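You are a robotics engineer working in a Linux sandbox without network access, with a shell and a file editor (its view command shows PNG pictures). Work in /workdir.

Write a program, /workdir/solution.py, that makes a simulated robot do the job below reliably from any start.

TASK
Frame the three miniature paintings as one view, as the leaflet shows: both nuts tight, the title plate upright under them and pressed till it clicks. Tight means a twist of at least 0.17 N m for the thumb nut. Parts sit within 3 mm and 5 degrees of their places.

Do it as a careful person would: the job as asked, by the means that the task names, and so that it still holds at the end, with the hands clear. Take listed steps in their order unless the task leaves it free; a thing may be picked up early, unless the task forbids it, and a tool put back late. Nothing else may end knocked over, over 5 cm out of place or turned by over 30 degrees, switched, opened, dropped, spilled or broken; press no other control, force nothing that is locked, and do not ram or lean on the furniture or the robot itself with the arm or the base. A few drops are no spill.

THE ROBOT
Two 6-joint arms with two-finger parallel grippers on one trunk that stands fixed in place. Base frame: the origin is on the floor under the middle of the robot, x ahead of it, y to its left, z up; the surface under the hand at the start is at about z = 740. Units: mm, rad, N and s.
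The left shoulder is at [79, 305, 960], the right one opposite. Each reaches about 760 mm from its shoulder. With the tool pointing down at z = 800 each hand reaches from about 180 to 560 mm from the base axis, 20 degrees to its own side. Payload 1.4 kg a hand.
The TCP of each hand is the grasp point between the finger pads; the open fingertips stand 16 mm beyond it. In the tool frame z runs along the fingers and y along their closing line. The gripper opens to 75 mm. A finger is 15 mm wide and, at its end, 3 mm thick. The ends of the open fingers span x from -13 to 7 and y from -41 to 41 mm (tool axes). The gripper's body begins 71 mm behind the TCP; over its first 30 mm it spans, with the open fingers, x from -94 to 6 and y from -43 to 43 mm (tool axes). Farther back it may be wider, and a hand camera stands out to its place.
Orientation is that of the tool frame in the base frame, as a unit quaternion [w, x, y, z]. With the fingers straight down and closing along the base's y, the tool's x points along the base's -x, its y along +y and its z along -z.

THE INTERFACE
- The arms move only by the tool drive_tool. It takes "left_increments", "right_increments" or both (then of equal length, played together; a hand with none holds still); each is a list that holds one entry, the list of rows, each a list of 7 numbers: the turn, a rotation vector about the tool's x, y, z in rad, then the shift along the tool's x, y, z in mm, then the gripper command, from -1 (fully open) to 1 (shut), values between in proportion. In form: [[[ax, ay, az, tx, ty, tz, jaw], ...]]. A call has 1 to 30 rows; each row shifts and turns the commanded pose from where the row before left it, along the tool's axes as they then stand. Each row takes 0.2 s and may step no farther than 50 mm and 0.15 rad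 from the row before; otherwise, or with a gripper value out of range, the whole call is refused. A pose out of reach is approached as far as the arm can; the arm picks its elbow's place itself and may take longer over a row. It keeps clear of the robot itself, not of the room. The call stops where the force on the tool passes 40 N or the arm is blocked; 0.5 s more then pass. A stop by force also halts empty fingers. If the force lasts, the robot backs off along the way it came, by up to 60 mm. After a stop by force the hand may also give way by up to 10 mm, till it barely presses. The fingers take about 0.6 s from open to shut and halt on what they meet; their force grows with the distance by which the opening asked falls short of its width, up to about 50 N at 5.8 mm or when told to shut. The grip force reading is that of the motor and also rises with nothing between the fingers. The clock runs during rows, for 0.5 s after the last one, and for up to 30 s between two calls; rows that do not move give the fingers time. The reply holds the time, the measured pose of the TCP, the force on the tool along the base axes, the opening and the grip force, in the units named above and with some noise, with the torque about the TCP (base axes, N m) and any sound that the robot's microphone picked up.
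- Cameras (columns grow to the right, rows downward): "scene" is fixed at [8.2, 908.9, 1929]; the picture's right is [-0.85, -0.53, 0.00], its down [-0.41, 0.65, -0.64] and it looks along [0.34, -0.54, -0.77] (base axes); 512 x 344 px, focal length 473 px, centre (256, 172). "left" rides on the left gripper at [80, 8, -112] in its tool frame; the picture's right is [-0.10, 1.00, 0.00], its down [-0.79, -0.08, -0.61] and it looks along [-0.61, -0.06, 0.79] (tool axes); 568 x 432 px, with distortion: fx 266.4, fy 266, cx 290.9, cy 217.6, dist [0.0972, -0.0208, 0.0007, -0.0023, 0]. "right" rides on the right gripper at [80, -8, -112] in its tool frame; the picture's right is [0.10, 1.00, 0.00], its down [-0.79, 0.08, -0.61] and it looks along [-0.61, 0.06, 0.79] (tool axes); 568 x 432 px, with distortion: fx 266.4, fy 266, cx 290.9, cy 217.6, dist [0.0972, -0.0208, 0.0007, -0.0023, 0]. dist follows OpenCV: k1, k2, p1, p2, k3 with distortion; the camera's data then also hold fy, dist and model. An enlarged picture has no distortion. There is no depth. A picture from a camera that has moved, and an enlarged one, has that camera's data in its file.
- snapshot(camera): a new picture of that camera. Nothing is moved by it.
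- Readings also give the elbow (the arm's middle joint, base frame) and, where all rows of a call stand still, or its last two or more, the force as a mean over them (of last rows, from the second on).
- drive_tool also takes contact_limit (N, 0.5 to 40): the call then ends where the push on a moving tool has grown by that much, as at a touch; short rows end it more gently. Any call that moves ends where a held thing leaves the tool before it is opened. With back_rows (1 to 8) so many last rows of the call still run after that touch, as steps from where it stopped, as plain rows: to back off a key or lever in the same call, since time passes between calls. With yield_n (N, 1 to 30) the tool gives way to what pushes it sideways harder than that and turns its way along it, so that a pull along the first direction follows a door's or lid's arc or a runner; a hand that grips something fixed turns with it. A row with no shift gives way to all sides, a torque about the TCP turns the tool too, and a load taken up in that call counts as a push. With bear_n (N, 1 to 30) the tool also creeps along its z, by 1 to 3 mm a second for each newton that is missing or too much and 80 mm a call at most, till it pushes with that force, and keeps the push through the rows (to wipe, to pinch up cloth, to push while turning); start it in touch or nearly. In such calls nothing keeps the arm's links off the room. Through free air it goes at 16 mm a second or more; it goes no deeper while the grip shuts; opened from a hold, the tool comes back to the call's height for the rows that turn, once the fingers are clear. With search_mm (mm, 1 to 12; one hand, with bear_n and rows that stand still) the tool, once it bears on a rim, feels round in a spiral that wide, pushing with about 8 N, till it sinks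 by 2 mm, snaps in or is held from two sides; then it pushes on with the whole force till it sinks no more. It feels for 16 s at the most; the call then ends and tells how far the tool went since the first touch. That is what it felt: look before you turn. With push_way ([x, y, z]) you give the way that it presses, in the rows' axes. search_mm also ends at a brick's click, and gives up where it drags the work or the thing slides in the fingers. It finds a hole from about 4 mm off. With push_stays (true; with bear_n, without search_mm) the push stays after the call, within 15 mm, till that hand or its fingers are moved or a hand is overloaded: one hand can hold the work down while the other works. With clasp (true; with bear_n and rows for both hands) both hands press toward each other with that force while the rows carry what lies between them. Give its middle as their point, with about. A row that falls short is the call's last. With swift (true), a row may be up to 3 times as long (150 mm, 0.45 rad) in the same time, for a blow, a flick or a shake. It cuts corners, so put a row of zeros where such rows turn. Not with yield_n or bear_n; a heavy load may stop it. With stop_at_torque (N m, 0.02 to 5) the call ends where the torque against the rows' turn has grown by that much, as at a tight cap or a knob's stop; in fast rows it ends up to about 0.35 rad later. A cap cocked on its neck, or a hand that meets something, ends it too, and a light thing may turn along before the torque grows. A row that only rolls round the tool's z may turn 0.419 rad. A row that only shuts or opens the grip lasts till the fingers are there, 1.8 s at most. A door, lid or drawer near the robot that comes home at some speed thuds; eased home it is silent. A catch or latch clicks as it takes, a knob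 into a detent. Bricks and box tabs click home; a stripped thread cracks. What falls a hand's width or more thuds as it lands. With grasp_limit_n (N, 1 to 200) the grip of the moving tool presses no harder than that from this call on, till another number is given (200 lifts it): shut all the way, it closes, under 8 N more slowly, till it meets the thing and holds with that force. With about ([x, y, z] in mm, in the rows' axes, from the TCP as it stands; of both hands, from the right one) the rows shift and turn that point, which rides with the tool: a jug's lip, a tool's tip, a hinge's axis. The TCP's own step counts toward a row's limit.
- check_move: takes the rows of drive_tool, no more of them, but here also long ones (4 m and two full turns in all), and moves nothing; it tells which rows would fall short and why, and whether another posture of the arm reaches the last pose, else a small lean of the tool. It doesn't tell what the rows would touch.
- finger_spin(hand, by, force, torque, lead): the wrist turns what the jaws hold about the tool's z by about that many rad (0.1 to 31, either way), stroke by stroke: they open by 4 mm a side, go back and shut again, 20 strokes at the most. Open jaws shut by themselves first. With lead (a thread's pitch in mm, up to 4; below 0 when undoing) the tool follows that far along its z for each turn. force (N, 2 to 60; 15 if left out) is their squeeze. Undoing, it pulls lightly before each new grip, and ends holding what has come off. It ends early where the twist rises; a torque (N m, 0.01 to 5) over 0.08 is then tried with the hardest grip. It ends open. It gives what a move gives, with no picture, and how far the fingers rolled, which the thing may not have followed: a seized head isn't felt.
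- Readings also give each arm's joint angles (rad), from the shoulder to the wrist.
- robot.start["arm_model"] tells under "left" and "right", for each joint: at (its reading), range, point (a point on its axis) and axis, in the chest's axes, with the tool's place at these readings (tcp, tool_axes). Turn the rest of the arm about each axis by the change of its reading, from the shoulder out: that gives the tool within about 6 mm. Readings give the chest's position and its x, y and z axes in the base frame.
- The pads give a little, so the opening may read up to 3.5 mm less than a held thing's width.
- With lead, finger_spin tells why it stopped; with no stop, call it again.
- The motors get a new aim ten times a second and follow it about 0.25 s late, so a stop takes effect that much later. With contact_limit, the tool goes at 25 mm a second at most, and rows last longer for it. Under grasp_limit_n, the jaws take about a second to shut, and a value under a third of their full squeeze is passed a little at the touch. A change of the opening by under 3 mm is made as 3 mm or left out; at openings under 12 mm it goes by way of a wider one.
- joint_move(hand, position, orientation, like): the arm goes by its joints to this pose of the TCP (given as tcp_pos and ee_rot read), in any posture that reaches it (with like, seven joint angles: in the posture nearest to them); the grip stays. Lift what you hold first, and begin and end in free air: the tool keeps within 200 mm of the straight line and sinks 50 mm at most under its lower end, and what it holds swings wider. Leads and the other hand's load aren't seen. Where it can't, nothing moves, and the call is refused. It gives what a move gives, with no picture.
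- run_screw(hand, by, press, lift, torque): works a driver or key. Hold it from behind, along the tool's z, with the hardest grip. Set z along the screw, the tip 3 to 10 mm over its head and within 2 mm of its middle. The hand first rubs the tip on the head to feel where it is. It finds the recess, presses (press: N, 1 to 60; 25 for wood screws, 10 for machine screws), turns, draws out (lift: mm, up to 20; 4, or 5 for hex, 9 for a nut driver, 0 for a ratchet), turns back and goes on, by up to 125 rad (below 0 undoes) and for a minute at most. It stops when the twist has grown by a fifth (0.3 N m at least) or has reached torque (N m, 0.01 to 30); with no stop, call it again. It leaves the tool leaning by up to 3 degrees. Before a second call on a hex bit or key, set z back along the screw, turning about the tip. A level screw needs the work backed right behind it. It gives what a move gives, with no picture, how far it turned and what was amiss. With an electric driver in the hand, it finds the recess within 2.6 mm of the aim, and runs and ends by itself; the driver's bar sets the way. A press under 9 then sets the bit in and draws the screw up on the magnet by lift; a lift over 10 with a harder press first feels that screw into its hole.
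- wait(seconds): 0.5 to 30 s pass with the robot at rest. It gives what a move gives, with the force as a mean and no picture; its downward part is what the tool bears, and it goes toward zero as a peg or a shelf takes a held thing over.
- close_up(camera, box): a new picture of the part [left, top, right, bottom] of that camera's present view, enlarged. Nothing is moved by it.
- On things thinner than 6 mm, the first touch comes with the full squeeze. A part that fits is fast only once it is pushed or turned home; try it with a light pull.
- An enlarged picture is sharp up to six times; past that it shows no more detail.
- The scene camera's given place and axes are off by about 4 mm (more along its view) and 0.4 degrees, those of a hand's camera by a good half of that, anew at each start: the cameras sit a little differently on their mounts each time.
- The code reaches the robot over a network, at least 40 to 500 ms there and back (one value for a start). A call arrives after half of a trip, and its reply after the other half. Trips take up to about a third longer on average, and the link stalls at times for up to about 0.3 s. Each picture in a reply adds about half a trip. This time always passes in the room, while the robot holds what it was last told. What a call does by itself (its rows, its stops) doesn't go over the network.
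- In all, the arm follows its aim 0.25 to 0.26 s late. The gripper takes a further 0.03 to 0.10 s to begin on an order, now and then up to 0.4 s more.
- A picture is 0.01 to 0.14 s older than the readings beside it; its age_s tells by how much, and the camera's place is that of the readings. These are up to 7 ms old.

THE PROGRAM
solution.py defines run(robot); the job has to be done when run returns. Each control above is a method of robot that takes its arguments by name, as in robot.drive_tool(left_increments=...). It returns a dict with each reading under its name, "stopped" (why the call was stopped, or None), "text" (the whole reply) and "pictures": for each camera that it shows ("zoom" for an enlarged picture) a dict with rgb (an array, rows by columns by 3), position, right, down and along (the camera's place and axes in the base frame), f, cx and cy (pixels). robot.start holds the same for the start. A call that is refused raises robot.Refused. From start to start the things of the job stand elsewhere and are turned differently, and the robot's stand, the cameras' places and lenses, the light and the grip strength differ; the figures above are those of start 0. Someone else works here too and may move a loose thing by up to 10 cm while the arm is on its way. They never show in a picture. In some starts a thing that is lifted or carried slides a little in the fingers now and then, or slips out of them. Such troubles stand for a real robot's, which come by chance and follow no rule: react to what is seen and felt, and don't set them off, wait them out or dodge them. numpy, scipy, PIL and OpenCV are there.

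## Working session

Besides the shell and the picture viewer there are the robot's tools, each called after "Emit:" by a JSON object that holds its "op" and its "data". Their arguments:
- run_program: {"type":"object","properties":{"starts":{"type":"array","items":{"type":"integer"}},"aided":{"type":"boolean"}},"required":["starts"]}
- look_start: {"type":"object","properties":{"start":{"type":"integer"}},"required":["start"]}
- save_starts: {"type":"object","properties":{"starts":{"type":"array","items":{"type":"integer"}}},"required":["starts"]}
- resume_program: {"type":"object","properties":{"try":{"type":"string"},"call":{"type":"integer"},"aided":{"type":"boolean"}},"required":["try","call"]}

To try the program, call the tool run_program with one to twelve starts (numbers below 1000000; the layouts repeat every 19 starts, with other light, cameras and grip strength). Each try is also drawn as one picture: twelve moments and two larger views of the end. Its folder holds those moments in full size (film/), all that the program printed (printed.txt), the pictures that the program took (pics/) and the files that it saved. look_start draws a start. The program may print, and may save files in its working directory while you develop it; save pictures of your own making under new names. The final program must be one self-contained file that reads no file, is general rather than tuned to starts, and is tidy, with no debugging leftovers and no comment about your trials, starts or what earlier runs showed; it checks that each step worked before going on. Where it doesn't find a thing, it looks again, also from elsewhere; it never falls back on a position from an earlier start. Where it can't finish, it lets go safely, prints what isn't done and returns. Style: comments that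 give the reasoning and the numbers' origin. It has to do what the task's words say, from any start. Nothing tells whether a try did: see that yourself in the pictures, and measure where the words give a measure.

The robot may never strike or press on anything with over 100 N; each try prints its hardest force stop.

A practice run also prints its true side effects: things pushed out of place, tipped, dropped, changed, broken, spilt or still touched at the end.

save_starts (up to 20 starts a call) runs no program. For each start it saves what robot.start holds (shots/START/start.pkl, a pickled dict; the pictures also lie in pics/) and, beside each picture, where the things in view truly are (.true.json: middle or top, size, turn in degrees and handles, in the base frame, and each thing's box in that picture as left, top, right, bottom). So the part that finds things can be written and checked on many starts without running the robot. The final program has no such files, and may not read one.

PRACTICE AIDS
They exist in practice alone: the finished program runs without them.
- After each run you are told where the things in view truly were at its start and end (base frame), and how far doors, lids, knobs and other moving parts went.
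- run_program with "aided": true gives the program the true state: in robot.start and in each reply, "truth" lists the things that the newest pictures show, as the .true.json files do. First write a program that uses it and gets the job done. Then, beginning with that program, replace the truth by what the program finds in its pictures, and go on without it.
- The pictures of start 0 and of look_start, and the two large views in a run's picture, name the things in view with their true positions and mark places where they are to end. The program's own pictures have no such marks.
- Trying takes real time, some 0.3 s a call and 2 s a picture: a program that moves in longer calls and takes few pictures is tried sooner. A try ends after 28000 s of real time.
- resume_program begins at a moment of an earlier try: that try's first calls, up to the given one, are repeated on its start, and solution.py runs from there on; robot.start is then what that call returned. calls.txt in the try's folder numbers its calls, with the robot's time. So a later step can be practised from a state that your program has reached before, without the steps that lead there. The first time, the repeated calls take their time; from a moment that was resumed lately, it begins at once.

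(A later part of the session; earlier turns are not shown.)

```bash
cd /workdir && cat src/j_job.py src/k_run.py
```

```text
# ---------------------------------------------------------------------------------------------
# The job.

CARRY = STUD_TOP + 14  # the height of a load's underside on its way: over the studs, and no more
IN_HAND = np.array([3, 3, 0.8, 0.02, 0.03, 0.12])  # how far a load may be off in the pads' plane, across it, and in turn
# The twist to be read on a tight nut: 0.17 N m is asked, friction reads as 0.1, and the reading scatters by 0.06.
TIGHT = 0.4


class Job(Bench):

    # ----- finding a thing again

    def seek(self, thing, around):
        """Looks for a thing that is not where it was thought: near a place first, then all over."""
        arms = sorted(self.arms, key=lambda arm: length(arm.base[:2, 3] - around[:2]))
        points = np.stack(grid(*[c + np.arange(-120, 121, 40) for c in around[:2]], [10]), -1)
        views = []
        for arm, rolls in (arms[0], (0, -45, 45)), (arms[0], (-90, -45)), (arms[0], (45, 90)):
            pose = vantage(arm, points, self.obstacles(), rolls)
            if pose is not None:
                self.travel(arm, pose, 75)
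                views.append(arm.snapshot())
                self.find([thing], views, around[:2], (330, 330))
                if thing.pose is not None:
                    return
        for arm in arms:
            views += self.sweep(arm, SURVEY)
            self.find([thing], views)
            if thing.pose is not None:
                return
        raise Setback('the %s was not found' % thing.name)

    def approach(self, arm, thing, grasp, opening):
        """Hovers over a thing and takes its pose anew. False if it is no longer there."""
        lowest = apply(thing.pose @ grasp, hand_points(opening)[0])[:, 2].min()
        height = apply(thing.pose, thing.shape.corners)[:, 2].max() + 22 - lowest
        self.travel(arm, arm.within_reach(shift(z=height) @ thing.pose @ grasp), opening)
        fit, view = self.look(arm, thing, 9)
        if fit.score < 0.3:
            around, thing.pose = apply(thing.pose, (0, 0, 0)), None
            self.seek(thing, around)
            return False
        thing.pose = fit.pose
        if uprightness([view], thing, fit.pose) < -0.1:
            thing.pose = fit.pose @ HALF_TURN
            return False
        return True

    # ----- moving a thing over the table

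    def drag(self, thing):
        move = plan_drag(self.arms, thing, self.obstacles(thing))
        arm, way = move.arm, None if move.arm is None else (move.to - thing.pose)[:3, 3]
        if arm is None:
            raise Setback('the %s is out of reach' % thing.name)
        say('DRAG', thing.name, arm.name, '%.1f' % move.cost, way)  #dev
        if not self.approach(arm, thing, move.grasp, 0):
            return
        hook = thing.pose @ move.grasp
        arm.arrive(shift(z=14) @ hook, (2, 4), tries=3)
        # The arm gives 6 mm to the newton out there. A shallow hook needs 3 N to hold, a deep one less.
        depth = apply(thing.pose, thing.shape.high)[2] - apply(hook, hand_points(0)[0])[:, 2].min()
        hook = shift(z=-np.clip(26 - 1.5 * depth, 10, 22)) @ hook
        arm.glide(hook, shift(*(way + 8 * unit(way))) @ hook, speed=8)
        arm.glide(shift(z=70) @ arm.target, speed=25)
        around, thing.pose = thing.pose[:3, 3] + way, None
        self.seek(thing, around)

    def holds(self, arm):
        """The pads give, so the opening reads up to 3.5 mm less than the width between them."""
        return arm.load is not None and arm.jaw < 1 and -5 < arm.opening - arm.load[0].grip.width < 4

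    def pick(self, move, thing):
        arm = move.arm
        if not self.approach(arm, thing, move.grasp, thing.grip.open):
            return False
        pose = thing.pose @ move.grasp
        arm.arrive(shift(z=thing.shape.high[2]) @ pose, (1.8, 2), tries=3)
        arm.glide(pose, speed=6)
        aside, up = arm.miss(pose, [PAD[:3, 3]])
        height = 1.0 if thing.grip is PLATE_GRIP else 1.6  # the plate is but 4 mm thick
        if abs(up[0]) > height or aside > 3:
            arm.arrive(pose, (2.5, height))
        arm.grip(0, grasp_limit_n=200)
        # The fingers centre the thing and square it; along and up, it sits as the hand came to rest.
        off = apply(inv(thing.pose) @ arm.pose @ PAD, (0, 0, 0)) - apply(move.grasp @ PAD, (0, 0, 0))
        arm.taken = shift(off[0], 0, off[2]) @ move.grasp
        arm.load, thing.last_pose = (thing, arm.taken), thing.pose
        say('gripped', thing.name, arm.opening, off)  #dev
        if not self.holds(arm):
            arm.load = None
            thing.failures.append((arm, pose))
            raise Setback('the fingers missed the %s' % thing.name)
        if thing.shape is PLATE_ON_REST:
            thing.shape, self.rest = PLATE, thing.pose
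        arm.glide(shift(z=25) @ pose, arm.within_reach(shift(z=max(CARRY - thing.pose[2, 3], 30)) @ pose), speed=20)
        return True

    def carry(self, arm, pose):
        if self.holds(arm):
            self.travel(arm, arm.within_reach(pose @ arm.load[1]))
        if not self.holds(arm):
            raise Setback('the %s slipped out' % arm.load[0].name)

    def release(self, arm, rise):
        thing, grasp = arm.load
        thing.pose, arm.load = arm.pose @ inv(grasp), None
        arm.grip(thing.grip.open)
        arm.glide(shift(z=20) @ arm.pose, arm.within_reach(shift(z=rise) @ arm.pose), speed=15)

    def set_down(self, arm, pose):
        thing, grasp = arm.load
        self.carry(arm, shift(z=45) @ pose)
        arm.arrive(shift(z=10) @ pose @ grasp, (3, 3), tries=2)
        arm.glide(shift(z=-4) @ pose @ grasp, speed=5)
        arm.relax()
        self.release(arm, 45)
        thing.pose = pose

    # ----- putting a thing in its place

    def sight(self, arm):
        """A picture whose camera is placed by the frame as far as it is built."""
        view, placed = arm.snapshot(), [t for t in self.things.values() if t.placed]
        if arm.load:
            arm.load[0].pose = arm.pose @ inv(arm.load[1])
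        frame = Shape(BOARD.solids + [Solid(apply(t.pose, s.points), s.paint) for t in placed for s in t.shape.solids])
        fit = refine([view], frame, HERE, [2.5] * 3 + [0.01] * 3, self.bodies(*placed)[1:], arm.pose, reaches=(9, 6, 4, 3), gap=5)
        show_fit(fit, 'board')  #dev
        say('board %.2f %d' % (fit.score, fit.support), pp(inv(arm.pose) @ fit.pose @ arm.pose))  #dev
        if fit.score > 0.3 and fit.support > 25:
            arm.learn(view, fit, arm.pose)
            view.pose = inv(fit.pose) @ view.pose
        view.tool = view.pose @ inv(arm.camera_in_tool())
        return view

    def inspect(self, arm):
        """Sees how the load lies in the fingers."""
        thing, grasp = arm.load
        spots = apply(inv(grasp), skin(thing.shape))
        spots = spots[length(spots) < 100]
        view = arm.close_up(apply(arm.pose, np.vstack([spots + 6, spots - 6])))
        tool, others = arm.pose, self.bodies(thing)
        pivot = tool @ PAD @ turn(0, np.pi / 2)
        fit = Fit(None)
        for slack, loose, guess in (4, thing.grip.play, arm.taken), (4, 3, grasp), (4, 3, squared(arm.taken)), (14, 3, grasp):
            other = fit_near(view, thing.shape, tool @ inv(guess), others, slack, IN_HAND * loose, pivot)
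            fit = other if other.support > 1.1 * fit.support else fit
            if fit.score > 0.55 and abs(arm.taken[2, 1]) < 0.05:
                break
        show_fit(fit, 'held ' + thing.name)  #dev
        say('held %.2f %d' % (fit.score, fit.support), slack, loose, fit.pose is not None and pp(arm.taken @ inv(tool) @ fit.pose))  #dev
        if fit.score < 0.25:
            raise Setback('the %s was not seen in the fingers' % thing.name)
        arm.load = thing, inv(fit.pose) @ tool

    def measure(self, arm, goal):
        """Returns the pose, as the arm reckons it, at which the tool would have the load at its goal."""
        self.inspect(arm)
        view = self.sight(arm)
        say('to goal', pp(inv(goal) @ view.tool @ inv(arm.load[1])))  #dev
        return arm.pose @ inv(view.tool) @ goal @ arm.load[1]

    @staticmethod
    def guides(arm):
        """The points of the load that meet its guides, in the tool's frame."""
        return apply(inv(arm.load[1]), [(x, 0, 0) for x in arm.load[0].grip.guides])

    def line_up(self, arm, goal):
        """Brings the load to just over what guides it. Returns the tool's pose for the seat."""
        over = shift(z=arm.load[0].grip.entry + 3)
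        for look in range(4):
            seat = self.measure(arm, goal)
            aside, up = arm.miss(over @ seat, self.guides(arm))
            if look and aside < 0.7 + 0.25 * look and abs(up).max() < 3:
                break
            arm.arrive(over @ seat, (0.9, 1.8), self.guides(arm), 3)
        return seat

    def lower(self, arm, goal):
        """Lowers the load onto its guides and down to its seat. True if it got there."""
        thing = arm.load[0]
        entry, spare = thing.grip.entry, thing.grip.spare
        for x, y in (0, 0), (0, 0), (1.5, 0), (-1.5, 0), (0, 1.5), (0, -1.5):
            seat = self.line_up(arm, shift(x, y) @ goal)
            for level in np.linspace(entry - 6, 0, int(entry / 10) + 2 - (entry < 8)):
                arm.glide(shift(z=level) @ seat, speed=3)
                up = arm.miss(seat, self.guides(arm))[1]
                say('level', level, apply(arm.pose, self.guides(arm)) - apply(seat, self.guides(arm)), force(arm))  #dev
                for force_n, sway in (3, 2), (5, 4):
                    if up.max() > level + spare + 2:
                        arm.push(shift(z=arm.miss(seat, [PAD[:3, 3]])[1][0]) @ seat, force_n, sway=sway)
                        up = arm.miss(seat, self.guides(arm))[1]
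                        say('pushed', apply(arm.pose, self.guides(arm)) - apply(seat, self.guides(arm)), force(arm))  #dev
                if up.max() > level + spare + 3:
                    break
            else:
                arm.push(seat, 3)
            if not self.holds(arm):
                raise Setback('the %s slipped out' % thing.name)
            arm.relax()
            up = arm.miss(self.measure(arm, goal), self.guides(arm))[1]
            say('heights', up)  #dev
            if up.max() < spare + min(entry - 3.3, 5):
                return True
            arm.glide(shift(z=entry + 6) @ seat, speed=8)
        return False

    def seated(self, arm, thing, goal):
        """Looks whether a thing that was let go lies in its place."""
        thing.pose = goal
        view = self.sight(arm)
        fit = fit_near(view, thing.shape, goal, self.bodies(thing), 3, [2, 2, 4, 0.06, 0.06, 0.03])
        show_fit(fit, 'seated ' + thing.name)  #dev
        say('SEATED', thing.name, '%.2f %d' % (fit.score, fit.support), pp(inv(goal) @ fit.pose))  #dev
        if fit.score > 0.3:  # one picture tells little of depth, so only what is off across the line of sight counts
            there, due = (apply(inv(view.pose) @ T, fit.outlines[0].points) for T in (fit.pose, goal))
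            say('off sight %.1f' % length(np.cross(there - due, unit(due))).max())  #dev
            if length(np.cross(there - due, unit(due))).max() < 2.6:
                return True
        thing.pose = fit.pose
        return False

    def fetch(self, thing):
        """Gets a thing into a hand that can put it in, over its place. Returns the move."""
        for _ in range(10):
            if thing.pose is None:
                self.seek(thing, thing.last_pose[:3, 3])
            thing.pose = levelled(thing.pose)
            move = plan(self.arms, thing, self.obstacles(thing))
            say('PLAN', thing.name, move.arm and (move.arm.name, move.final, '%.1f' % move.cost, pp(move.grasp), pp(move.to)))  #dev
            if move.arm is None:
                self.drag(thing)
            elif self.pick(move, thing):
                if move.final:
                    self.carry(move.arm, shift(z=max(thing.grip.entry + 14, CARRY - 12 - move.to[2, 3])) @ move.to)
                    return move
                self.set_down(move.arm, move.to)
        raise Setback('the %s could not be brought within reach' % thing.name)

    def put_in(self, thing):
        move = self.fetch(thing)
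        if not self.lower(move.arm, move.to):
            raise Setback('the %s would not go on' % thing.name)
        self.release(move.arm, 40)
        if not self.seated(move.arm, thing, move.to):
            raise Setback('the %s does not lie right' % thing.name)
        thing.placed = True
        return move

    # ----- the nuts

    @staticmethod
    def twist_on(arm):
        """The clockwise twist on the hand (N m): the mean of the reading and of the roll joint's wind-up."""
        wound = (arm.q - inverse(inv(arm.foot) @ arm.aim)[0])[5] * STIFFNESS[5]
        return (arm.reply[arm.name + '_moment'][2] + wound) / 2

    def tighten(self, arm, axis, grasp, angle, limit):
        """Turns on in steps of 3 degrees, each some 0.05 N m. Returns the greatest twist."""
        arm.grip(0, grasp_limit_n=200)
        twists = [0.0]
        for angle in np.arange(angle + 3 * DEG, limit, 3 * DEG)[:12]:
            arm.steer(axis @ turn(2, -angle) @ grasp)
            twists.append(self.twist_on(arm))
            if twists[-1] > TIGHT or (len(twists) > 4 and twists[-1] < TIGHT / 2):
                break
        say('tighten', np.array(twists), arm.opening)  #dev
        return max(twists)

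    def stroke(self, arm, nut, axis, grasp, span):
        """Turns the nut in the fingers clockwise. True once it is tight."""
        angles = np.linspace(0, span, int(span / 0.25) + 2)[1:]
        stopped = arm.steer(axis @ turn(2, -angles) @ grasp, swift=True, stop_at_torque=0.12)
        angle = wrap(-heading(inv(axis) @ arm.pose @ inv(grasp)) - span / 2) + span / 2
        say('stroke %.0f %.2f' % (angle / DEG, self.twist_on(arm)), arm.opening, stopped, nut_truth())  #dev
        if not 20 < arm.opening < 27:
            raise Setback('the fingers came off the nut')
        nut.turned += angle
        return (stopped or self.twist_on(arm) > TIGHT / 2) and self.tighten(arm, axis, grasp, angle, span + 4 * DEG) > TIGHT

    def run_down(self, arm, nut):
        """Screws a nut on its stud down, stroke by stroke, until it is tight."""
        _, grasp, start, span = strokes(arm, nut, self.obstacles(nut))[0]
        over, first = shift(z=22), start @ grasp
        while nut.turned < 2 * np.pi * (THREAD / PITCH + 4):
            # The hand goes back above the nut: it wanders by 5 mm on the way, and could catch on the rail.
            arm.grip(nut.grip.open)
            angle = wrap(-heading(inv(start) @ arm.pose @ inv(grasp)) - span / 2) + span / 2
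            back = over @ start @ turn(2, -np.linspace(angle, 0, int(abs(angle) / 0.33) + 2)) @ grasp
            arm.steer(np.concatenate([back[:1], back, shift(z=np.array([22, 14, 8, 4, 0])) @ first]), swift=True)
            aside, up = arm.miss(first, [PAD[:3, 3]])
            say('back', apply(arm.pose, PAD[:3, 3]) - apply(first, PAD[:3, 3]))  #dev
            if aside > 2.5 or abs(up[0]) > 2.5:
                arm.arrive(first, (2, 2))
            arm.grip(0, grasp_limit_n=35)
            if self.stroke(arm, nut, shift(z=-2) @ start, grasp, span):
                return
        raise Setback('the %s does not get tight' % nut.name)

    def start_thread(self, nut):
        """Sets a nut on its stud and gives it a first turn before letting go."""
        move = self.fetch(nut)
        arm = move.arm
        if not self.lower(arm, move.to):
            raise Setback('the %s would not go on' % nut.name)
        span = min(strokes(arm, nut, self.obstacles(nut)), key=lambda way: abs(way[1][2, 0] - move.grasp[2, 0]))[3]
        arm.grip(0, grasp_limit_n=35)
        nut.pose, nut.turned, arm.load = nut.goal, 0.0, None
        self.stroke(arm, nut, shift(z=-5) @ move.to, inv(move.to) @ arm.pose, span)
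        return arm

    def screw_on(self, nut):
        if nut.turned is None:
            arm = self.start_thread(nut)
        else:
            arm = min(self.arms, key=lambda a: (strokes(a, nut, self.obstacles(nut)) + [[np.inf]])[0][0])
            _, grasp, start, _ = strokes(arm, nut, self.obstacles(nut))[0]
            self.travel(arm, shift(z=25) @ start @ grasp, nut.grip.open)
            self.sight(arm)
        self.run_down(arm, nut)
        say('turns', nut.turned / 2 / np.pi, nut_truth())  #dev
        arm.relax()
        arm.grip(nut.grip.open)
        arm.glide(shift(z=20) @ arm.pose, arm.within_reach(shift(z=40) @ arm.pose), speed=15)
        if not self.seated(arm, nut, nut.goal):
            raise Setback('the %s does not lie right' % nut.name)
        nut.placed = True

    # ----- the plate

    def press(self, plate):
        """Presses the plate home with the shut fingertips, harder each time, till it is heard to snap."""
        G, cost = grasps(plate, True)
        tips = np.array([(x, 0, 16) for x in FINGER[0][1:3]])
        ends = apply(G, tips)
        # A leaning hand touches with one corner of its tips; that goes on the plate's middle.
        share = np.clip(0.5 + (ends[:, 0, 2] - ends[:, 1, 2]) / 3, 0, 1)[:, None]
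        points = tips[0] + share * (tips[1] - tips[0])
        tools = plate.goal @ shift(*(21.3 * UP - ends[:, 0] - share * (ends[:, 1] - ends[:, 0])).T) @ G
        costs = np.array([cost + ease(arm, tools, 0, self.obstacles(plate)) for arm in self.arms])
        side, k = np.unravel_index(costs.argmin(), costs.shape)
        arm, tool, point = self.arms[side], tools[k], points[k]
        self.travel(arm, arm.within_reach(shift(z=25) @ tool), 0)
        self.sight(arm)
        arm.arrive(shift(z=5) @ tool, (1.2, 2), [point])
        arm.glide(shift(z=-3) @ tool, speed=3)
        snapped = False
        for force_n in 5, 10, 14, 18, 22, 26, 30:
            aside, up = arm.miss(tool, [point])
            if aside > 5 or arm.push(shift(z=up[0]) @ tool, force_n, point):
                break
            say('press', force_n, apply(arm.pose, point) - apply(tool, point), force(arm), truth_of('title'))  #dev
            if snapped:  # one more, in case only one pin went home
                break
            snapped = bool(re.search('heard.*(snap|click)', arm.reply['text']))
        arm.relax()
        arm.glide(shift(z=20) @ arm.pose, arm.within_reach(shift(z=45) @ arm.pose), speed=15)
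        arm.grip(plate.grip.open + 20)
        plate.placed = self.seated(arm, plate, plate.goal)
        if not (snapped and plate.placed):
            raise Setback('the plate did not click in')

    def fit_plate(self, plate):
        if not plate.placed:
            self.put_in(plate)
        self.press(plate)

    # ----- the whole

    def pair_off(self, kind):
        """Of two like parts, the one lying more to the left goes to the left."""
        left, right = self.things['left ' + kind], self.things['right ' + kind]
        if left.pose is not None and right.pose is not None and left.pose[0, 3] > right.pose[0, 3]:
            left.pose, right.pose = right.pose, left.pose

    def recover(self):
        """Leaves both hands empty and above everything."""
        for arm in self.arms:
            thing = arm.load and arm.load[0]
            if self.holds(arm):
                arm.glide(arm.within_reach(shift(z=max(CARRY - (arm.pose @ inv(arm.load[1]))[2, 3], 5)) @ arm.pose))
                self.set_down(arm, thing.last_pose)
            elif not arm.parked:
                if thing:
                    thing.pose, thing.last_pose, arm.load = None, arm.pose, None
                arm.relax()
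                arm.grip(min(arm.opening + 12, 75))
                arm.glide(arm.within_reach(shift(z=max(CARRY + 20 - arm.pose[2, 3], 5)) @ arm.pose))

    def persist(self, step, *things):
        """Does a step, with new tries after a setback."""
        for tries_left in range(5)[::-1]:
            try:
                return step(*things)
            except Setback as setback:
                say('SETBACK', setback)  #dev
                save_state(self, 'setback')  #dev
                print('Setback: %s.' % setback)
                if not tries_left:
                    raise
                self.recover()

    def steps(self):
        """The leaflet's steps, in its order."""
        names = 'yellow painting', 'blue painting', 'green painting', 'plain rail', 'marked rail', 'left rail', 'right rail'
        return [(self.put_in, name) for name in names] + [(self.screw_on, 'left nut'), (self.screw_on, 'right nut'), (self.fit_plate, 'plate')]
def run(robot):
    robot = Counted(robot)  #dev
    job = Job(robot)
    to_do = job.steps()
    try:
        job.survey()
        job.pair_off('rail')
        job.pair_off('nut')
        while to_do:
            job.persist(to_do[0][0], job.things[to_do[0][1]])
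            to_do.pop(0)
        print('Done.')
    except (Setback, robot.Refused) as trouble:
        print('Not done: %s (%s).' % (', '.join(name for _, name in to_do), trouble))
```

```bash
cd /workdir && cat dev/hooks.py exp/all.py exp/feel.py build.py dev/lg.sh dev/p1.py; ls runs; df -h . | tail -1
```

```text
# ---- development hooks
import pickle,time,os
np.set_printoptions(precision=2,suppress=True,linewidth=170)
DEV=dict(views=[],calls=[],t0=time.time(),n=0)
def say(*a):
    if os.getcwd()=='/workdir': return
    with open('log.txt','a') as f: print('%4.0f #%d'%(time.time()-DEV['t0'],DEV['n']),*a,file=f)
def note_view(v):
    v.number=DEV['n']; DEV['views'].append(dict(n=DEV['n'],hand=v.arm.name,q=v.q,opening=v.opening,picture=v.picture,errors=v.arm.errors.copy(),stand=v.arm.stand,tag=DEV.get('tag')))
def note_call(arm,rows,options):
    DEV['calls'].append(dict(n=DEV['n'],hand=arm.name,rows=rows,options=options,aim=arm.aim,q=arm.q,reply={k:v for k,v in arm.reply.items() if k not in('pictures','truth')}))
    if arm.reply['stopped']: say('STOP',arm.name,arm.reply['stopped'])
    snd=[l for l in arm.reply['text'].split('\n') if not l.startswith(('left_','right_','time','chest','left joints allow','right joints allow'))]
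    if snd: say('TEXT',snd)
class Counted:
    def __init__(s,r): s._r=r; s.start=r.start; s.Refused=r.Refused; DEV['truth']=r.start.get('truth')
    def __getattr__(s,k):
        def f(**a):
            DEV['n']+=1; r=getattr(s._r,k)(**a)
            if r.get('truth'): DEV['truth']=r['truth']
            return r
        return f
def dev_save(robot,**extra):
    pickle.dump(dict(start=robot.start,views=DEV['views'],calls=DEV['calls'],**extra),open('log.pkl','wb'))
def draw(fit,scale=1):
    ims=[];k=0
    for o in fit.outlines:
        im=cv2.resize(np.asarray(o.view.picture['rgb'])[...,::-1].copy(),None,fx=scale,fy=scale,interpolation=cv2.INTER_CUBIC)
        uv=o.view.project(apply(fit.pose,o.points))
        for p in uv:
            h=fit.hits[k];k+=1
            cv2.circle(im,tuple(int(round(((x+.5)*scale-.5)*16)) for x in p),16,(255,0,255) if h>.25 else (0,0,255),-1,cv2.LINE_AA,4)
        ims.append(im)
    return ims
def show_fit(fit,tag):
    if os.getcwd()=='/workdir': return
    os.makedirs('fits',exist_ok=True)
    for i,im in enumerate(draw(fit)):
        cv2.putText(im,'%s %.2f %d'%(tag,fit.score,fit.support),(4,424),0,.5,(0,255,255),1)
        cv2.imwrite('fits/%03d_%s%s.jpg'%(DEV['n'],tag.replace(' ','_'),i or ''),im)
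def pp(T): return '[%.1f %.1f %.1f | %.1f %.1f %.1f]'%(*T[:3,3],*(Rotation.from_matrix(T[:3,:3]).as_euler('xyz')/DEG))
class FakeRobot:
    def __init__(s,start): s.start=start
def replay(run):
    L=pickle.load(open(f'/workdir/runs/{run}/log.pkl','rb')); return L,{h:Arm(FakeRobot(L['start']),h) for h in('left','right')}
def review(arms,rec,own=False,masked=True):
    a=arms[rec['hand']]; a.opening=rec['opening']
    if own: a.errors=rec['errors'].copy(); a.stand=rec['stand']
    v=a.view(rec['picture'],masked); DEV['views'].pop(); v.number=rec['n']; return v
import json,io
def save_state(b,tag):
    os.makedirs('state',exist_ok=True)
    S=dict(leaflet=b.leaflet,things={n:{k:v for k,v in t.__dict__.items() if k not in('shape','grip','failures')} for n,t in b.things.items()},n=DEV['n'],
           failures={n:[(a.name,T) for a,T in t.failures] for n,t in b.things.items()},
           arms=[dict({k:v for k,v in a.__dict__.items() if k not in('robot','lens','reply','load')},held=a.load and (a.load[0].name,a.load[1])) for a in b.arms],rest=b.rest)
    pickle.dump(S,open('state/%03d_%s.pkl'%(DEV['n'],tag.replace(' ','_')),'wb')); say('STATE',tag)
def load_state(cls,robot,path):
    S=pickle.load(open(path,'rb')); run=os.path.dirname(os.path.dirname(path))
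    live=robot.start; robot.start=pickle.load(open(run+'/start.pkl','rb')); b=cls(robot); pickle.dump(robot.start,open('start.pkl','wb')); b.leaflet=S['leaflet']; DEV['n']=S['n']
    if 'rest' in S['things']:
        T=S['things'].pop('rest')['pose']; S['things']['plate']['pose']=T@HALF_TURN if T[0,0]<0 else T
    b.rest=S.get('rest')
    for n,d in S['things'].items(): b.things[n].__dict__.update({k:v for k,v in d.items() if k not in('goal','alike','size','colours')})
    if b.rest is not None: b.things['plate'].shape=PLATE
    for a,d in zip(b.arms,S['arms']):
        a.__dict__.update(d)
        if d.get('held'): a.load=b.things[d['held'][0]],d['held'][1]
    for t in b.things.values(): t.failures=[(b.arms[h=='right'],T) for h,T in S.get('failures',{}).get(t.name,[])]
    return b
def begin(cls,robot):
    "resumes from the state named in dev/resume.txt if the robot's clock has run"
    robot=Counted(robot)
    if robot.start.get('time',1)!=0 or 'arm_model' not in robot.start: return load_state(cls,robot,open('/workdir/dev/resume.txt').read().strip()),True
    pickle.dump(robot.start,open('start.pkl','wb')); return cls(robot),False
def dump(): pickle.dump(dict(start=pickle.load(open('start.pkl','rb')),views=DEV['views'],calls=DEV['calls']),open('log.pkl','wb'))
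def force(a): return np.array(a.reply[a.name+'_force'])
def nut_truth(): return [(t['centre'],t['yaw'],t['tilt']) for t in DEV.get('truth') or [] if 'nut' in t['name'] and t['centre'][2]>770]
def truth_of(*tag): return [(t['name'],t['centre'],t['yaw'],t['tilt']) for t in DEV.get('truth') or [] if any(k in t['name'] for k in tag)]
def run(robot):
    b,resumed=begin(Job,robot)
    try:
        if not resumed: b.survey(); b.pair_off('rail'); b.pair_off('nut'); save_state(b,'survey')
        elif any(a.load for a in b.arms) or 'setback' in open('/workdir/dev/resume.txt').read(): b.recover()
        for step,n in b.steps():
            t=b.things[n]
            if t.placed and n!='plate': continue
            if n in SKIP: continue
            say('=====',n); b.persist(step,t); save_state(b,n)
        for a in b.arms: b.park(a)
        print('Done.')
    except (Setback,robot.Refused) as e: say('GAVE UP',e); print('GAVE UP',e)
    finally: dump(); save_state(b,'end')
SKIP=()
def helix(arm,T,point,r0,r1,f0,f1,rows,per=7):
    q=arm.joints(T); k=np.linspace(0,1,rows); a=np.arange(rows)*2*np.pi/per
    lean=force_torques(q,point,arm.base[:3,:3].T@-UP)/STIFFNESS
    r=r0+(r1-r0)*k; f=f0+(f1-f0)*k
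    path=arm.joints(shift(r*np.cos(a),r*np.sin(a))@T)+f[:,None]*lean
    path=np.vstack([path,q+max(f1,2)*lean,q+max(f1,2)*lean])
    arm.send(arm.foot@forward(path+arm.bias))
def trials(b,t,n):
    move=b.fetch(t); arm=move.arm; g=b.guides(arm); e=t.grip.entry
    seat=b.line_up(arm,move.to); rng=np.random.default_rng(1)
    V=dict(peck=(0,0,0,2,3),h4=(4,4,0,2.5,26),h6=(6,6,0,3.5,26),s10=(2,10,2.5,2.5,26),s7=(2,7,1.5,1.5,26))
    for i in range(n):
        a=i*2.4; off=[1.5,2.5,0.0][i%3]*np.array([np.cos(a),np.sin(a)]); S=shift(*off)@seat
        for name,v in V.items():
            arm.glide(shift(z=e+6)@seat,speed=8)
            arm.arrive(shift(z=e+2.5)@S,(0.9,1.8),g,2); land=(apply(arm.pose,g)-apply(seat,g)).mean(0)
            helix(arm,shift(z=e-1)@S,g.mean(0),*v)
            end=(apply(arm.pose,g)-apply(seat,g)).mean(0)
            say('TRIAL',t.name,arm.name,name,off,'land',land,'end',end,'IN' if end[2]<e-4 else '--')
        if i%3==2:
            arm.glide(shift(z=e+6)@seat,speed=8); s2=b.line_up(arm,move.to); say('TRIAL drift',pp(inv(seat)@s2))
    return move
def run(robot):
    b,resumed=begin(Job,robot)
    try:
        b.survey(); b.pair_off('rail'); b.pair_off('nut'); save_state(b,'survey')
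        if b.arms[1].base[1,3]>-425:
            b.put_in(b.things['marked rail']); trials(b,b.things['plate'],6)
        else: trials(b,b.things['right nut' if b.arms[1].base[0,3]<230 else 'left nut'],6)
    except (Setback,robot.Refused) as e: say('GAVE UP',e); print('GAVE UP',e)
    finally: dump()
#!/usr/bin/env python
"""build.py [final | EXPERIMENT]: joins src/*.py into solution.py; dev lines (#dev) are dropped in the final build."""
import glob,sys,re
mode=sys.argv[1] if len(sys.argv)>1 else 'dev'
text='\n\n'.join(open(f).read() for f in sorted(glob.glob('/workdir/src/*.py')))
if mode=='final': text=''.join(l for l in text.splitlines(True) if not l.rstrip().endswith('#dev'))
else:
    text+='\n\n'+open('/workdir/dev/hooks.py').read()
    if mode not in('dev','lib'): text+='\n\n'+open(f'/workdir/exp/{mode}.py').read()
open('/workdir/dev/lib.py' if mode=='lib' else '/workdir/solution.py','w').write(text)
compile(text,'solution.py','exec')
#!/bin/bash
# lg.sh RUN FROM_PATTERN [lines]
python3 - "$@" <<'P'
import sys,re
t=open('/workdir/runs/%s/log.txt'%sys.argv[1]).read()
t=re.sub(r'\n \[',' [',t)
L=[l for l in t.split('\n') if not re.search(r' route | sight |STATE',l)]
k=next((i for i,l in enumerate(L) if re.search(sys.argv[2],l)),0)
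for l in L[k:k+int((sys.argv+[60])[3])]: print(re.sub(r' +',' ',l[5:])[:170])
P
from data import *
F=pickle.load(open('dev/found.pkl','rb'))
ORDER=['yellow painting','blue painting','green painting','plain rail','marked rail','left rail','right rail','left nut','right nut','plate']
def gs(m):
    R=m.grasp@PAD; z=R[:3,2]; y=R[:3,1]; can=np.arcsin(y[2])/DEG; le=np.arctan2(-R[2,0],-R[2,2])/DEG
    return '%s%.1f(%.0f,%.0f)'%(m.arm.name[0],m.cost,-le,can)
for run in RUNS[:11]:
    L,arms,vs=load(run,()); th=all_things(); t=time.time(); f=F[run]
    for n,x in th.items(): x.pose=f[n] if n!='plate' else f['rest']
    if length(th['plain rail'].pose[:2,3]-[400,200])<length(th['marked rail'].pose[:2,3]-[400,200]): th['plain rail'].pose,th['marked rail'].pose=th['marked rail'].pose,th['plain rail'].pose
    for k in('rail','nut'):
        if th['left '+k].pose[0,3]>th['right '+k].pose[0,3]: th['left '+k].pose,th['right '+k].pose=th['right '+k].pose,th['left '+k].pose
    if abs(heading(th['plate'].pose))>1.6: th['plate'].pose=th['plate'].pose@HALF_TURN
    a=arms['left']; fixed=[(BOARD,np.eye(4)),(LEAFLET,f['leaflet']),(SHELF,a.base@inv(a.foot))]; out=[]
    for n in ORDER:
        x=th[n]; B=fixed+[(o.shape,o.pose) for o in th.values() if o is not x]; s=n[0]+n.split()[-1][0]+':'
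        if 'nut' in n: s+='{'+' '.join('%s%.0f@%.0f'%(a.name[0],v[3]/DEG,180-tilt(v[1])/DEG) for a in arms.values() for v in strokes(a,x,B)[:1])+'}'
        for i in range(4):
            m=plan(arms.values(),x,B)
            if m.arm is None:
                m=plan_drag(arms.values(),x,B)
                if m.arm is None: s+='NONE'; break
                s+='DRAG(%.1f z%.0f)%.0f/%.0f/r%.0f/%.0fmm>'%(m.cost,apply(m.grasp,[(7,3,16),(7,-3,16),(-4.7,3,16),(-4.7,-3,16)])[:,2].min(),180-tilt(m.grasp)/DEG,m.arm.joints(x.pose@m.grasp)[5]/DEG,m.arm.room(x.pose@m.grasp),length((m.to-x.pose)[:3,3])); x.pose=m.to; continue
            s+=gs(m); x.pose=m.to
            if m.final: break
            s+='>'
        x.pose=x.goal; out+=[s]
    print(int(run[9:])%19,' '.join(out),'%.0fs'%(time.time()-t))
002_start1
003_start2
004_start2
005_start2
006_start2
006_start6
006_start7
007_start2
007_start6
007_start7
008_start2
009_start2
009_start7
010_start2
011_start19
011_start20
011_start21
011_start22
011_start23
011_start24
011_start25
011_start26
011_start27
011_start28
012_start31
012_start33
013_start1
013_start2
013_start4
013_start5
014_start1
014_start2
014_start4
014_start5
015_start1
015_start15
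015_start6
016_start1
016_start6
017_start6
018_start1
018_start6
019_start1
019_start6
020_start15
021_start15
022_start15
023_start15
024_start15
025_start15
026_start15
027_start15
028_start38
028_start39
028_start40
028_start41
028_start42
028_start44
029_start42
029_start45
029_start46
030_start42
030_start45
030_start46
/dev/vda        252G  4.9G   77G   6% /
```

```bash
cd /workdir && for r in 028_start42 028_start44; do grep -E '=====|STATE|SETBACK' runs/$r/log.txt | awk '{printf "%s %s %s %s %s; ", $1,$2,$3,$4,$5}'; echo; tail -2 runs/$r/calls.txt | cut -c1-200; done; ls shots | tr '\n' ' '; cat dev/data.py; ls -la runs/028_start*/log.txt; ls -la --time-style=full-iso runs/028_start*/start.pkl
```

```text
100 #42 STATE survey ; 100 #42 ===== yellow painting; 206 #94 STATE yellow painting; 206 #94 ===== blue painting; 292 #133 SETBACK the blue; 292 #133 STATE setback ; 357 #171 STATE blue painting; 357 #171 ===== green painting; 420 #204 STATE green painting; 420 #204 ===== plain rail; 534 #256 SETBACK the plain; 534 #256 STATE setback ; 629 #298 STATE plain rail; 629 #298 ===== marked rail; 743 #346 STATE marked rail; 743 #346 ===== left rail; 1194 #479 STATE left rail; 1194 #479 ===== right rail; 1394 #542 STATE right rail; 1394 #542 ===== left nut; 2059 #734 SETBACK the left; 2059 #734 STATE setback ; 2289 #789 STATE left nut; 2289 #789 ===== right nut; 2633 #923 SETBACK the right; 2633 #923 STATE setback ; 3319 #1128 STATE right nut; 3319 #1128 ===== plate ; 3445 #1187 SETBACK the plate; 3445 #1187 STATE setback ; 3514 #1223 SETBACK the plate; 3514 #1223 STATE setback ; 3628 #1275 SETBACK the plate; 3628 #1275 STATE setback ; 3674 #1294 SETBACK the plate; 3674 #1294 STATE setback ; 3710 #1311 STATE plate ; 3716 #1312 STATE end ; 
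1311 1896.1 s snapshot
1312 1901.4 s drive_tool
117 #42 STATE survey ; 117 #42 ===== yellow painting; 208 #81 STATE yellow painting; 208 #81 ===== blue painting; 281 #114 STATE blue painting; 281 #114 ===== green painting; 336 #138 STATE green painting; 336 #138 ===== plain rail; 396 #162 SETBACK the right; 396 #162 STATE setback ; 400 #166 SETBACK the right; 400 #166 STATE setback ; 467 #203 STATE plain rail; 467 #203 ===== marked rail; 557 #240 STATE marked rail; 557 #240 ===== left rail; 667 #277 STATE left rail; 667 #277 ===== right rail; 748 #305 STATE right rail; 748 #305 ===== left nut; 1076 #388 STATE left nut; 1076 #388 ===== right nut; 1474 #476 STATE right nut; 1474 #476 ===== plate ; 1590 #515 STATE plate ; 1596 #516 STATE end ; 
515 919.4 s snapshot
516 924.8 s drive_tool
0 1 10 11 12 13 14 15 16 17 18 2 3 4 5 6 7 8 9 import sys; sys.path.insert(0,'/workdir/dev')
from geom2 import *
import glob,lib
LAY=pickle.load(open('/workdir/dev/layouts.pkl','rb'))
BP={s:[t['centre'][:2] for t in LAY[s] if t['name']=='backing board'] for s in LAY}; BP[9]=[(530,-100)]; BP[0]=[(580,0)]; BP[12]=[(530,-150)]; BP[14]=[(530,0)]
CAL={}
for k in('011','012'): CAL.update(pickle.load(open(f'/workdir/dev/cal{k}.pkl','rb')))
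RUNS=sorted({r for r,h in CAL})
def load(run,tags=('survey','calib')):
    L,arms=replay(run)
    for h,a in arms.items(): a.stand,a.errors=CAL[run,h]
    vs=[review(arms,r) for r in L['views'] if r['tag'] in tags]
    return L,arms,vs
def truth(run):
    s=int(run.split('start')[1])%19; W=turn(2,np.pi/2)@shift(-BP[s][0][0],-BP[s][0][1],-740)
    return [(t['name'],W@shift(*t['centre'][:2],740)@turn(2,t['yaw']*DEG)) for t in LAY[s]]
PAL=np.array([(60,80,70),(255,255,255),(228,197,145),(170,60,40),(255,140,0),(255,255,0),(0,80,255),(0,255,0)],np.float32)
def map_image(M):
    im=(M.shares@PAL)[::-1,:,::-1].astype(np.uint8).copy(); im[M.seen[::-1]==0]=(40,0,40); return im
def px(M,p): return ((p[...,:2]-M.origin)/M.CELL*[1,-1]+[0,M.places.shape[0]-1])
def crops(fit,size=300,pad=12):
    out=[];k=0
    for o in fit.outlines:
        uv=o.view.project(apply(fit.pose,o.points)); c=(uv.min(0)+uv.max(0))/2; r=np.ptp(uv,axis=0).max()/2+pad; s=size/2/r
        A=np.array([[s,0,size/2-s*c[0]],[0,s,size/2-s*c[1]]]); im=cv2.warpAffine(np.asarray(o.view.picture['rgb'])[...,::-1].copy(),A,(size,size),flags=cv2.INTER_CUBIC)
        for p in uv:
            cv2.circle(im,tuple(int(round(x*16)) for x in A@[*p,1]),24,(255,0,255) if fit.hits[k]>.25 else (0,0,255),-1,cv2.LINE_AA,4); k+=1
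        out.append(im)
    return out
-rw-r--r-- 1 agent agent 10351 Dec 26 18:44 runs/028_start38/log.txt
-rw-r--r-- 1 agent agent 19675 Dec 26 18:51 runs/028_start39/log.txt
-rw-r--r-- 1 agent agent 53461 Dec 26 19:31 runs/028_start40/log.txt
-rw-r--r-- 1 agent agent 20967 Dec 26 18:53 runs/028_start41/log.txt
-rw-r--r-- 1 agent agent 72531 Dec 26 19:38 runs/028_start42/log.txt
-rw-r--r-- 1 agent agent 27494 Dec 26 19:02 runs/028_start44/log.txt
-rw-r--r-- 1 agent agent 2006982 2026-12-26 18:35:55.462270997 +0000 runs/028_start38/start.pkl
-rw-r--r-- 1 agent agent 2006983 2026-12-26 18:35:55.605233246 +0000 runs/028_start39/start.pkl
-rw-r--r-- 1 agent agent 2006850 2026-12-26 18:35:55.434654527 +0000 runs/028_start40/start.pkl
-rw-r--r-- 1 agent agent 2007096 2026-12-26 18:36:28.151402298 +0000 runs/028_start41/start.pkl
-rw-r--r-- 1 agent agent 2006980 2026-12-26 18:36:29.369942140 +0000 runs/028_start42/start.pkl
-rw-r--r-- 1 agent agent 2007103 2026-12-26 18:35:54.880478071 +0000 runs/028_start44/start.pkl
```

```bash
cd /workdir && dev/lg.sh 028_start44 '===== yellow' 110
```

```text
#42 ===== yellow painting
#42 PLAN yellow painting ('right', True, '1.4', '[-9.5 0.0 21.5 | 180.0 20.0 -0.0]', '[-76.0 0.0 14.8 | 0.0 0.0 0.0]')
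#45 look yellow painting 0.87 154 [0.0 -0.3 -2.2 | 0.3 -0.5 0.0]
#46 arrive [-1.67 1.62 3.53] 2.3
#47 arrive [-0.28 -0.66 -0.47] 0.7
#49 gripped yellow painting 49.2 [-0.47 1.44 -0.23]
#53 held 0.78 123 4 1 [-1.6 0.7 -1.4 | 0.4 2.7 -0.6]
#54 board 0.67 178 [1.1 -0.3 0.6 | 0.2 -0.1 0.1]
#54 to goal [0.1 -2.9 30.2 | 0.1 2.3 -0.5]
#55 arrive [-1.31 1.63 5.29] 2.2
#56 arrive [ 1.57 -1.44 -3.7 ] 2.2
#57 arrive [ 1.22 -0.99 -3.18] 1.6
#58 held 0.79 122 4 1 [-1.7 0.8 -1.5 | 0.3 2.6 -0.6]
#59 board 0.73 213 [0.3 0.3 0.6 | 0.1 -0.2 -0.0]
#59 to goal [2.5 -1.9 7.2 | -0.2 -0.3 0.1]
#60 arrive [ 0.94 0.12 -3.64] 1.0
#61 arrive [0.92 0.09 0.63] 0.9
#62 arrive [-0.51 0.18 2.17] 0.6
#63 held 0.72 112 4 1 [-1.8 0.7 -1.5 | 0.3 2.7 -0.5]
#64 board 0.71 191 [-0.2 0.6 0.5 | 0.1 -0.0 -0.1]
#64 to goal [1.4 -0.9 12.2 | 0.0 0.3 0.2]
#65 arrive [ 1.52 -1.55 -2.19] 2.2
#66 arrive [-1.67 1.04 5.72] 2.0
#67 arrive [-0.21 -0.71 -1.64] 0.9
#68 held 0.79 125 4 1 [-1.7 0.8 -1.5 | 0.3 2.5 -0.5]
#69 board 0.68 194 [0.2 -0.1 0.4 | 0.1 -0.2 -0.0]
#69 to goal [0.8 -2.7 8.7 | 0.1 -0.4 -0.1]
#70 arrive [-2.37 -2.2 -0.49] 3.3
#71 arrive [1.01 1.61 0.57] 1.9
#72 arrive [-0.49 -0.02 -0.21] 0.5
#73 level 1.5 [[-2. 1.35 4.07] [-2. 1.47 3.73]] [ 0.9 -0.2 0.2]
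#74 pushed [[-0.36 0.78 -0.92] [-0.36 0.71 -0.91]] [9.3 6.6 2.2]
#77 held 0.77 120 4 1 [-1.8 0.7 -1.5 | 0.2 2.5 -0.4]
#78 board 0.67 205 [1.0 0.1 -0.1 | 0.3 -0.1 -0.1]
#78 to goal [-0.1 0.1 -0.7 | 0.2 0.2 0.0]
#78 heights [-0.58 -0.77]
#81 board 0.72 200 [0.6 0.4 -0.9 | 0.5 -0.2 -0.1]
#81 SEATED yellow painting 0.80 61 [-0.1 0.3 -1.4 | 0.4 -0.4 0.1]
#81 ===== blue painting
#81 PLAN blue painting ('right', True, '0.6', '[13.6 -0.0 21.3 | 180.0 15.0 -0.0]', '[0.0 0.0 14.8 | 0.0 0.0 0.0]')
#84 look blue painting 0.72 127 [-1.3 -2.7 -0.9 | -0.1 -0.6 -0.7]
#85 arrive [-0.14 -0.9 -0.02] 0.9
#87 gripped blue painting 49.2 [1.16 0.91 0.72]
#91 held 0.68 98 4 1 [1.2 0.7 0.2 | 0.1 0.5 0.1]
#92 board 0.72 223 [-0.1 0.7 0.1 | 0.1 -0.1 -0.1]
#92 to goal [3.7 -1.3 36.3 | 0.0 0.5 -0.1]
#93 arrive [ 0.64 -0.29 2.54] 0.7
#94 arrive [-0.63 1.01 0.59] 1.2
#95 arrive [ 1.08 -0.87 -0.26] 1.4
#96 held 0.69 97 4 1 [1.2 0.7 0.3 | 0.0 0.6 0.2]
#97 board 0.75 223 [0.1 0.2 0.2 | 0.1 -0.1 -0.1]
#97 to goal [1.9 -2.5 10.4 | -0.1 0.1 0.3]
#98 arrive [ 0.03 -2.65 -2.22] 2.8
#99 arrive [-0.89 3.37 2.09] 3.6
#100 arrive [ 0.33 -0.69 -3.29] 0.8
#101 held 0.65 92 4 1 [1.2 0.7 0.3 | -0.1 0.6 0.3]
#102 board 0.74 223 [-0.2 0.2 0.3 | 0.0 0.0 -0.1]
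#102 to goal [2.4 -2.0 7.0 | -0.1 -0.2 -0.0]
#103 arrive [-0.26 0.66 0.77] 0.7
#104 held 0.71 101 4 1 [1.2 0.7 0.3 | -0.0 0.7 0.2]
#105 board 0.75 222 [-0.2 0.3 0.2 | 0.0 0.0 -0.1]
#105 to goal [1.5 -0.8 11.3 | 0.3 0.0 -0.1]
#106 arrive [ 0.54 -0.6 -0.07] 0.9
#107 level 1.5 [[-0.58 1.61 3.09] [-0.58 1.37 2.95]] [-0.5 0.8 1.4]
#110 held 0.76 106 4 1 [1.3 0.8 0.4 | 0.1 0.8 0.2]
#111 board 0.72 225 [0.9 -0.2 0.4 | 0.1 0.2 0.0]
#111 to goal [-0.0 -0.2 0.0 | 0.5 0.4 -0.1]
#111 heights [ 0.23 -0.16]
#114 board 0.72 236 [1.5 -0.6 -0.4 | 0.1 -0.1 0.1]
#114 SEATED blue painting 0.84 55 [-0.6 -0.3 -0.7 | -0.2 0.4 -0.0]
#114 ===== green painting
#114 PLAN green painting ('left', True, '1.9', '[-17.7 0.0 20.9 | 180.0 40.0 180.0]', '[76.0 0.0 14.8 | 0.0 0.0 0.0]')
#117 look green painting 0.48 133 [-0.0 0.4 -3.0 | 0.7 0.4 -0.2]
#118 arrive [2.23 1.73 4.2 ] 2.8
#119 arrive [ 1.35 -0.83 -0.42] 1.6
#121 gripped green painting 49.2 [-0.11 -1. 0.34]
#124 held 0.75 150 4 1 [0.7 0.2 0.2 | -0.3 0.2 0.6]
#125 board 0.59 197 [-1.0 -0.7 2.3 | 0.0 -0.2 -0.0]
#125 to goal [-1.8 1.2 38.0 | -0.2 0.3 0.9]
#126 arrive [-1.24 0.17 2.65] 1.3
#127 arrive [0.82 0.38 0.43] 0.9
#128 arrive [ 0.22 -0.34 -2.36] 0.5
#129 held 0.66 85 4 1 [0.8 -0.2 0.3 | -0.3 0.2 0.1]
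#130 board 0.52 202 [-1.4 -0.5 2.1 | -0.1 -0.3 0.1]
#130 to goal [0.2 -0.5 9.1 | -0.2 0.1 -0.6]
#131 level 1.5 [[ 0.57 0.67 -0.94] [ 0.57 0.7 -0.93]] [ 0.7 -0.7 0.2]
#134 held 0.63 73 4 1 [2.8 -0.4 -0.2 | -0.3 -0.0 0.3]
#135 board 0.51 210 [-0.7 -0.6 1.4 | 0.1 -0.1 -0.0]
#135 to goal [3.1 -0.1 -1.1 | 0.2 -0.3 0.1]
#135 heights [-1.21 -0.92]
#138 board 0.61 203 [-0.5 0.5 0.9 | -0.1 0.1 -0.0]
#138 SEATED green painting 0.62 39 [1.5 -0.1 -1.7 | 0.3 -0.0 0.3]
#138 ===== plain rail
#138 PLAN plain rail None
#138 DRAG plain rail left 6.1 [-48.17 -61.35 0. ]
#140 look plain rail 0.69 92 [0.0 0.9 -1.1 | -0.6 -0.4 -0.2]
#141 arrive [ 1.05 -0.61 1.8 ] 1.2
#145 find plain rail 0.69 [-498.8 153.9 -0.3 | -0.1 -0.0 171.7]
#145 PLAN plain rail ('left', False, '6.0', '[-31.8 2.8 26.7 | 164.0 -5.0 0.0]', '[-300.0 -265.0 0.0 | 0.0 0.0 0.0]')
#147 look plain rail 0.61 62 [-0.9 -1.6 -1.1 | 0.1 0.1 -0.3]
#148 arrive [0.11 0.27 3.01] 0.3
#149 arrive [0.53 0.41 0.55] 0.7
#151 arrive [0.52 0.35 0.8 ] 0.6
#152 gripped plain rail 21.3 [ 0.56 -2.02 4.06]
#156 arrive [-0.3 0.86 1.05] 0.9
#160 PLAN plain rail ('right', True, '0.5', '[86.6 -0.0 21.3 | 180.0 15.0 -0.0]', '[0.0 54.0 14.8 | 0.0 0.0 0.0]')
#162 TEXT ["right hand out of reach, approached as far as the arm can: row 23 (row 23: the arm would meet the robot's body; short by 11.0 mm and 0.017 rad)"]
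#162 SETBACK the right arm was stopped: out of reach, approached as far as the arm can: row 23 (row 23: the arm would meet the robot's body; short by 11.0 mm
#165 PLAN plain rail ('right', True, '0.5', '[86.6 -0.0 21.3 | 180.0 15.0 -0.0]', '[0.0 54.0 14.8 | 0.0 0.0 0.0]')
#166 TEXT ["right hand out of reach, approached as far as the arm can: row 1 (row 1: the arm would meet the robot's body; short by 5.0 mm and 0.0 rad)"]
```

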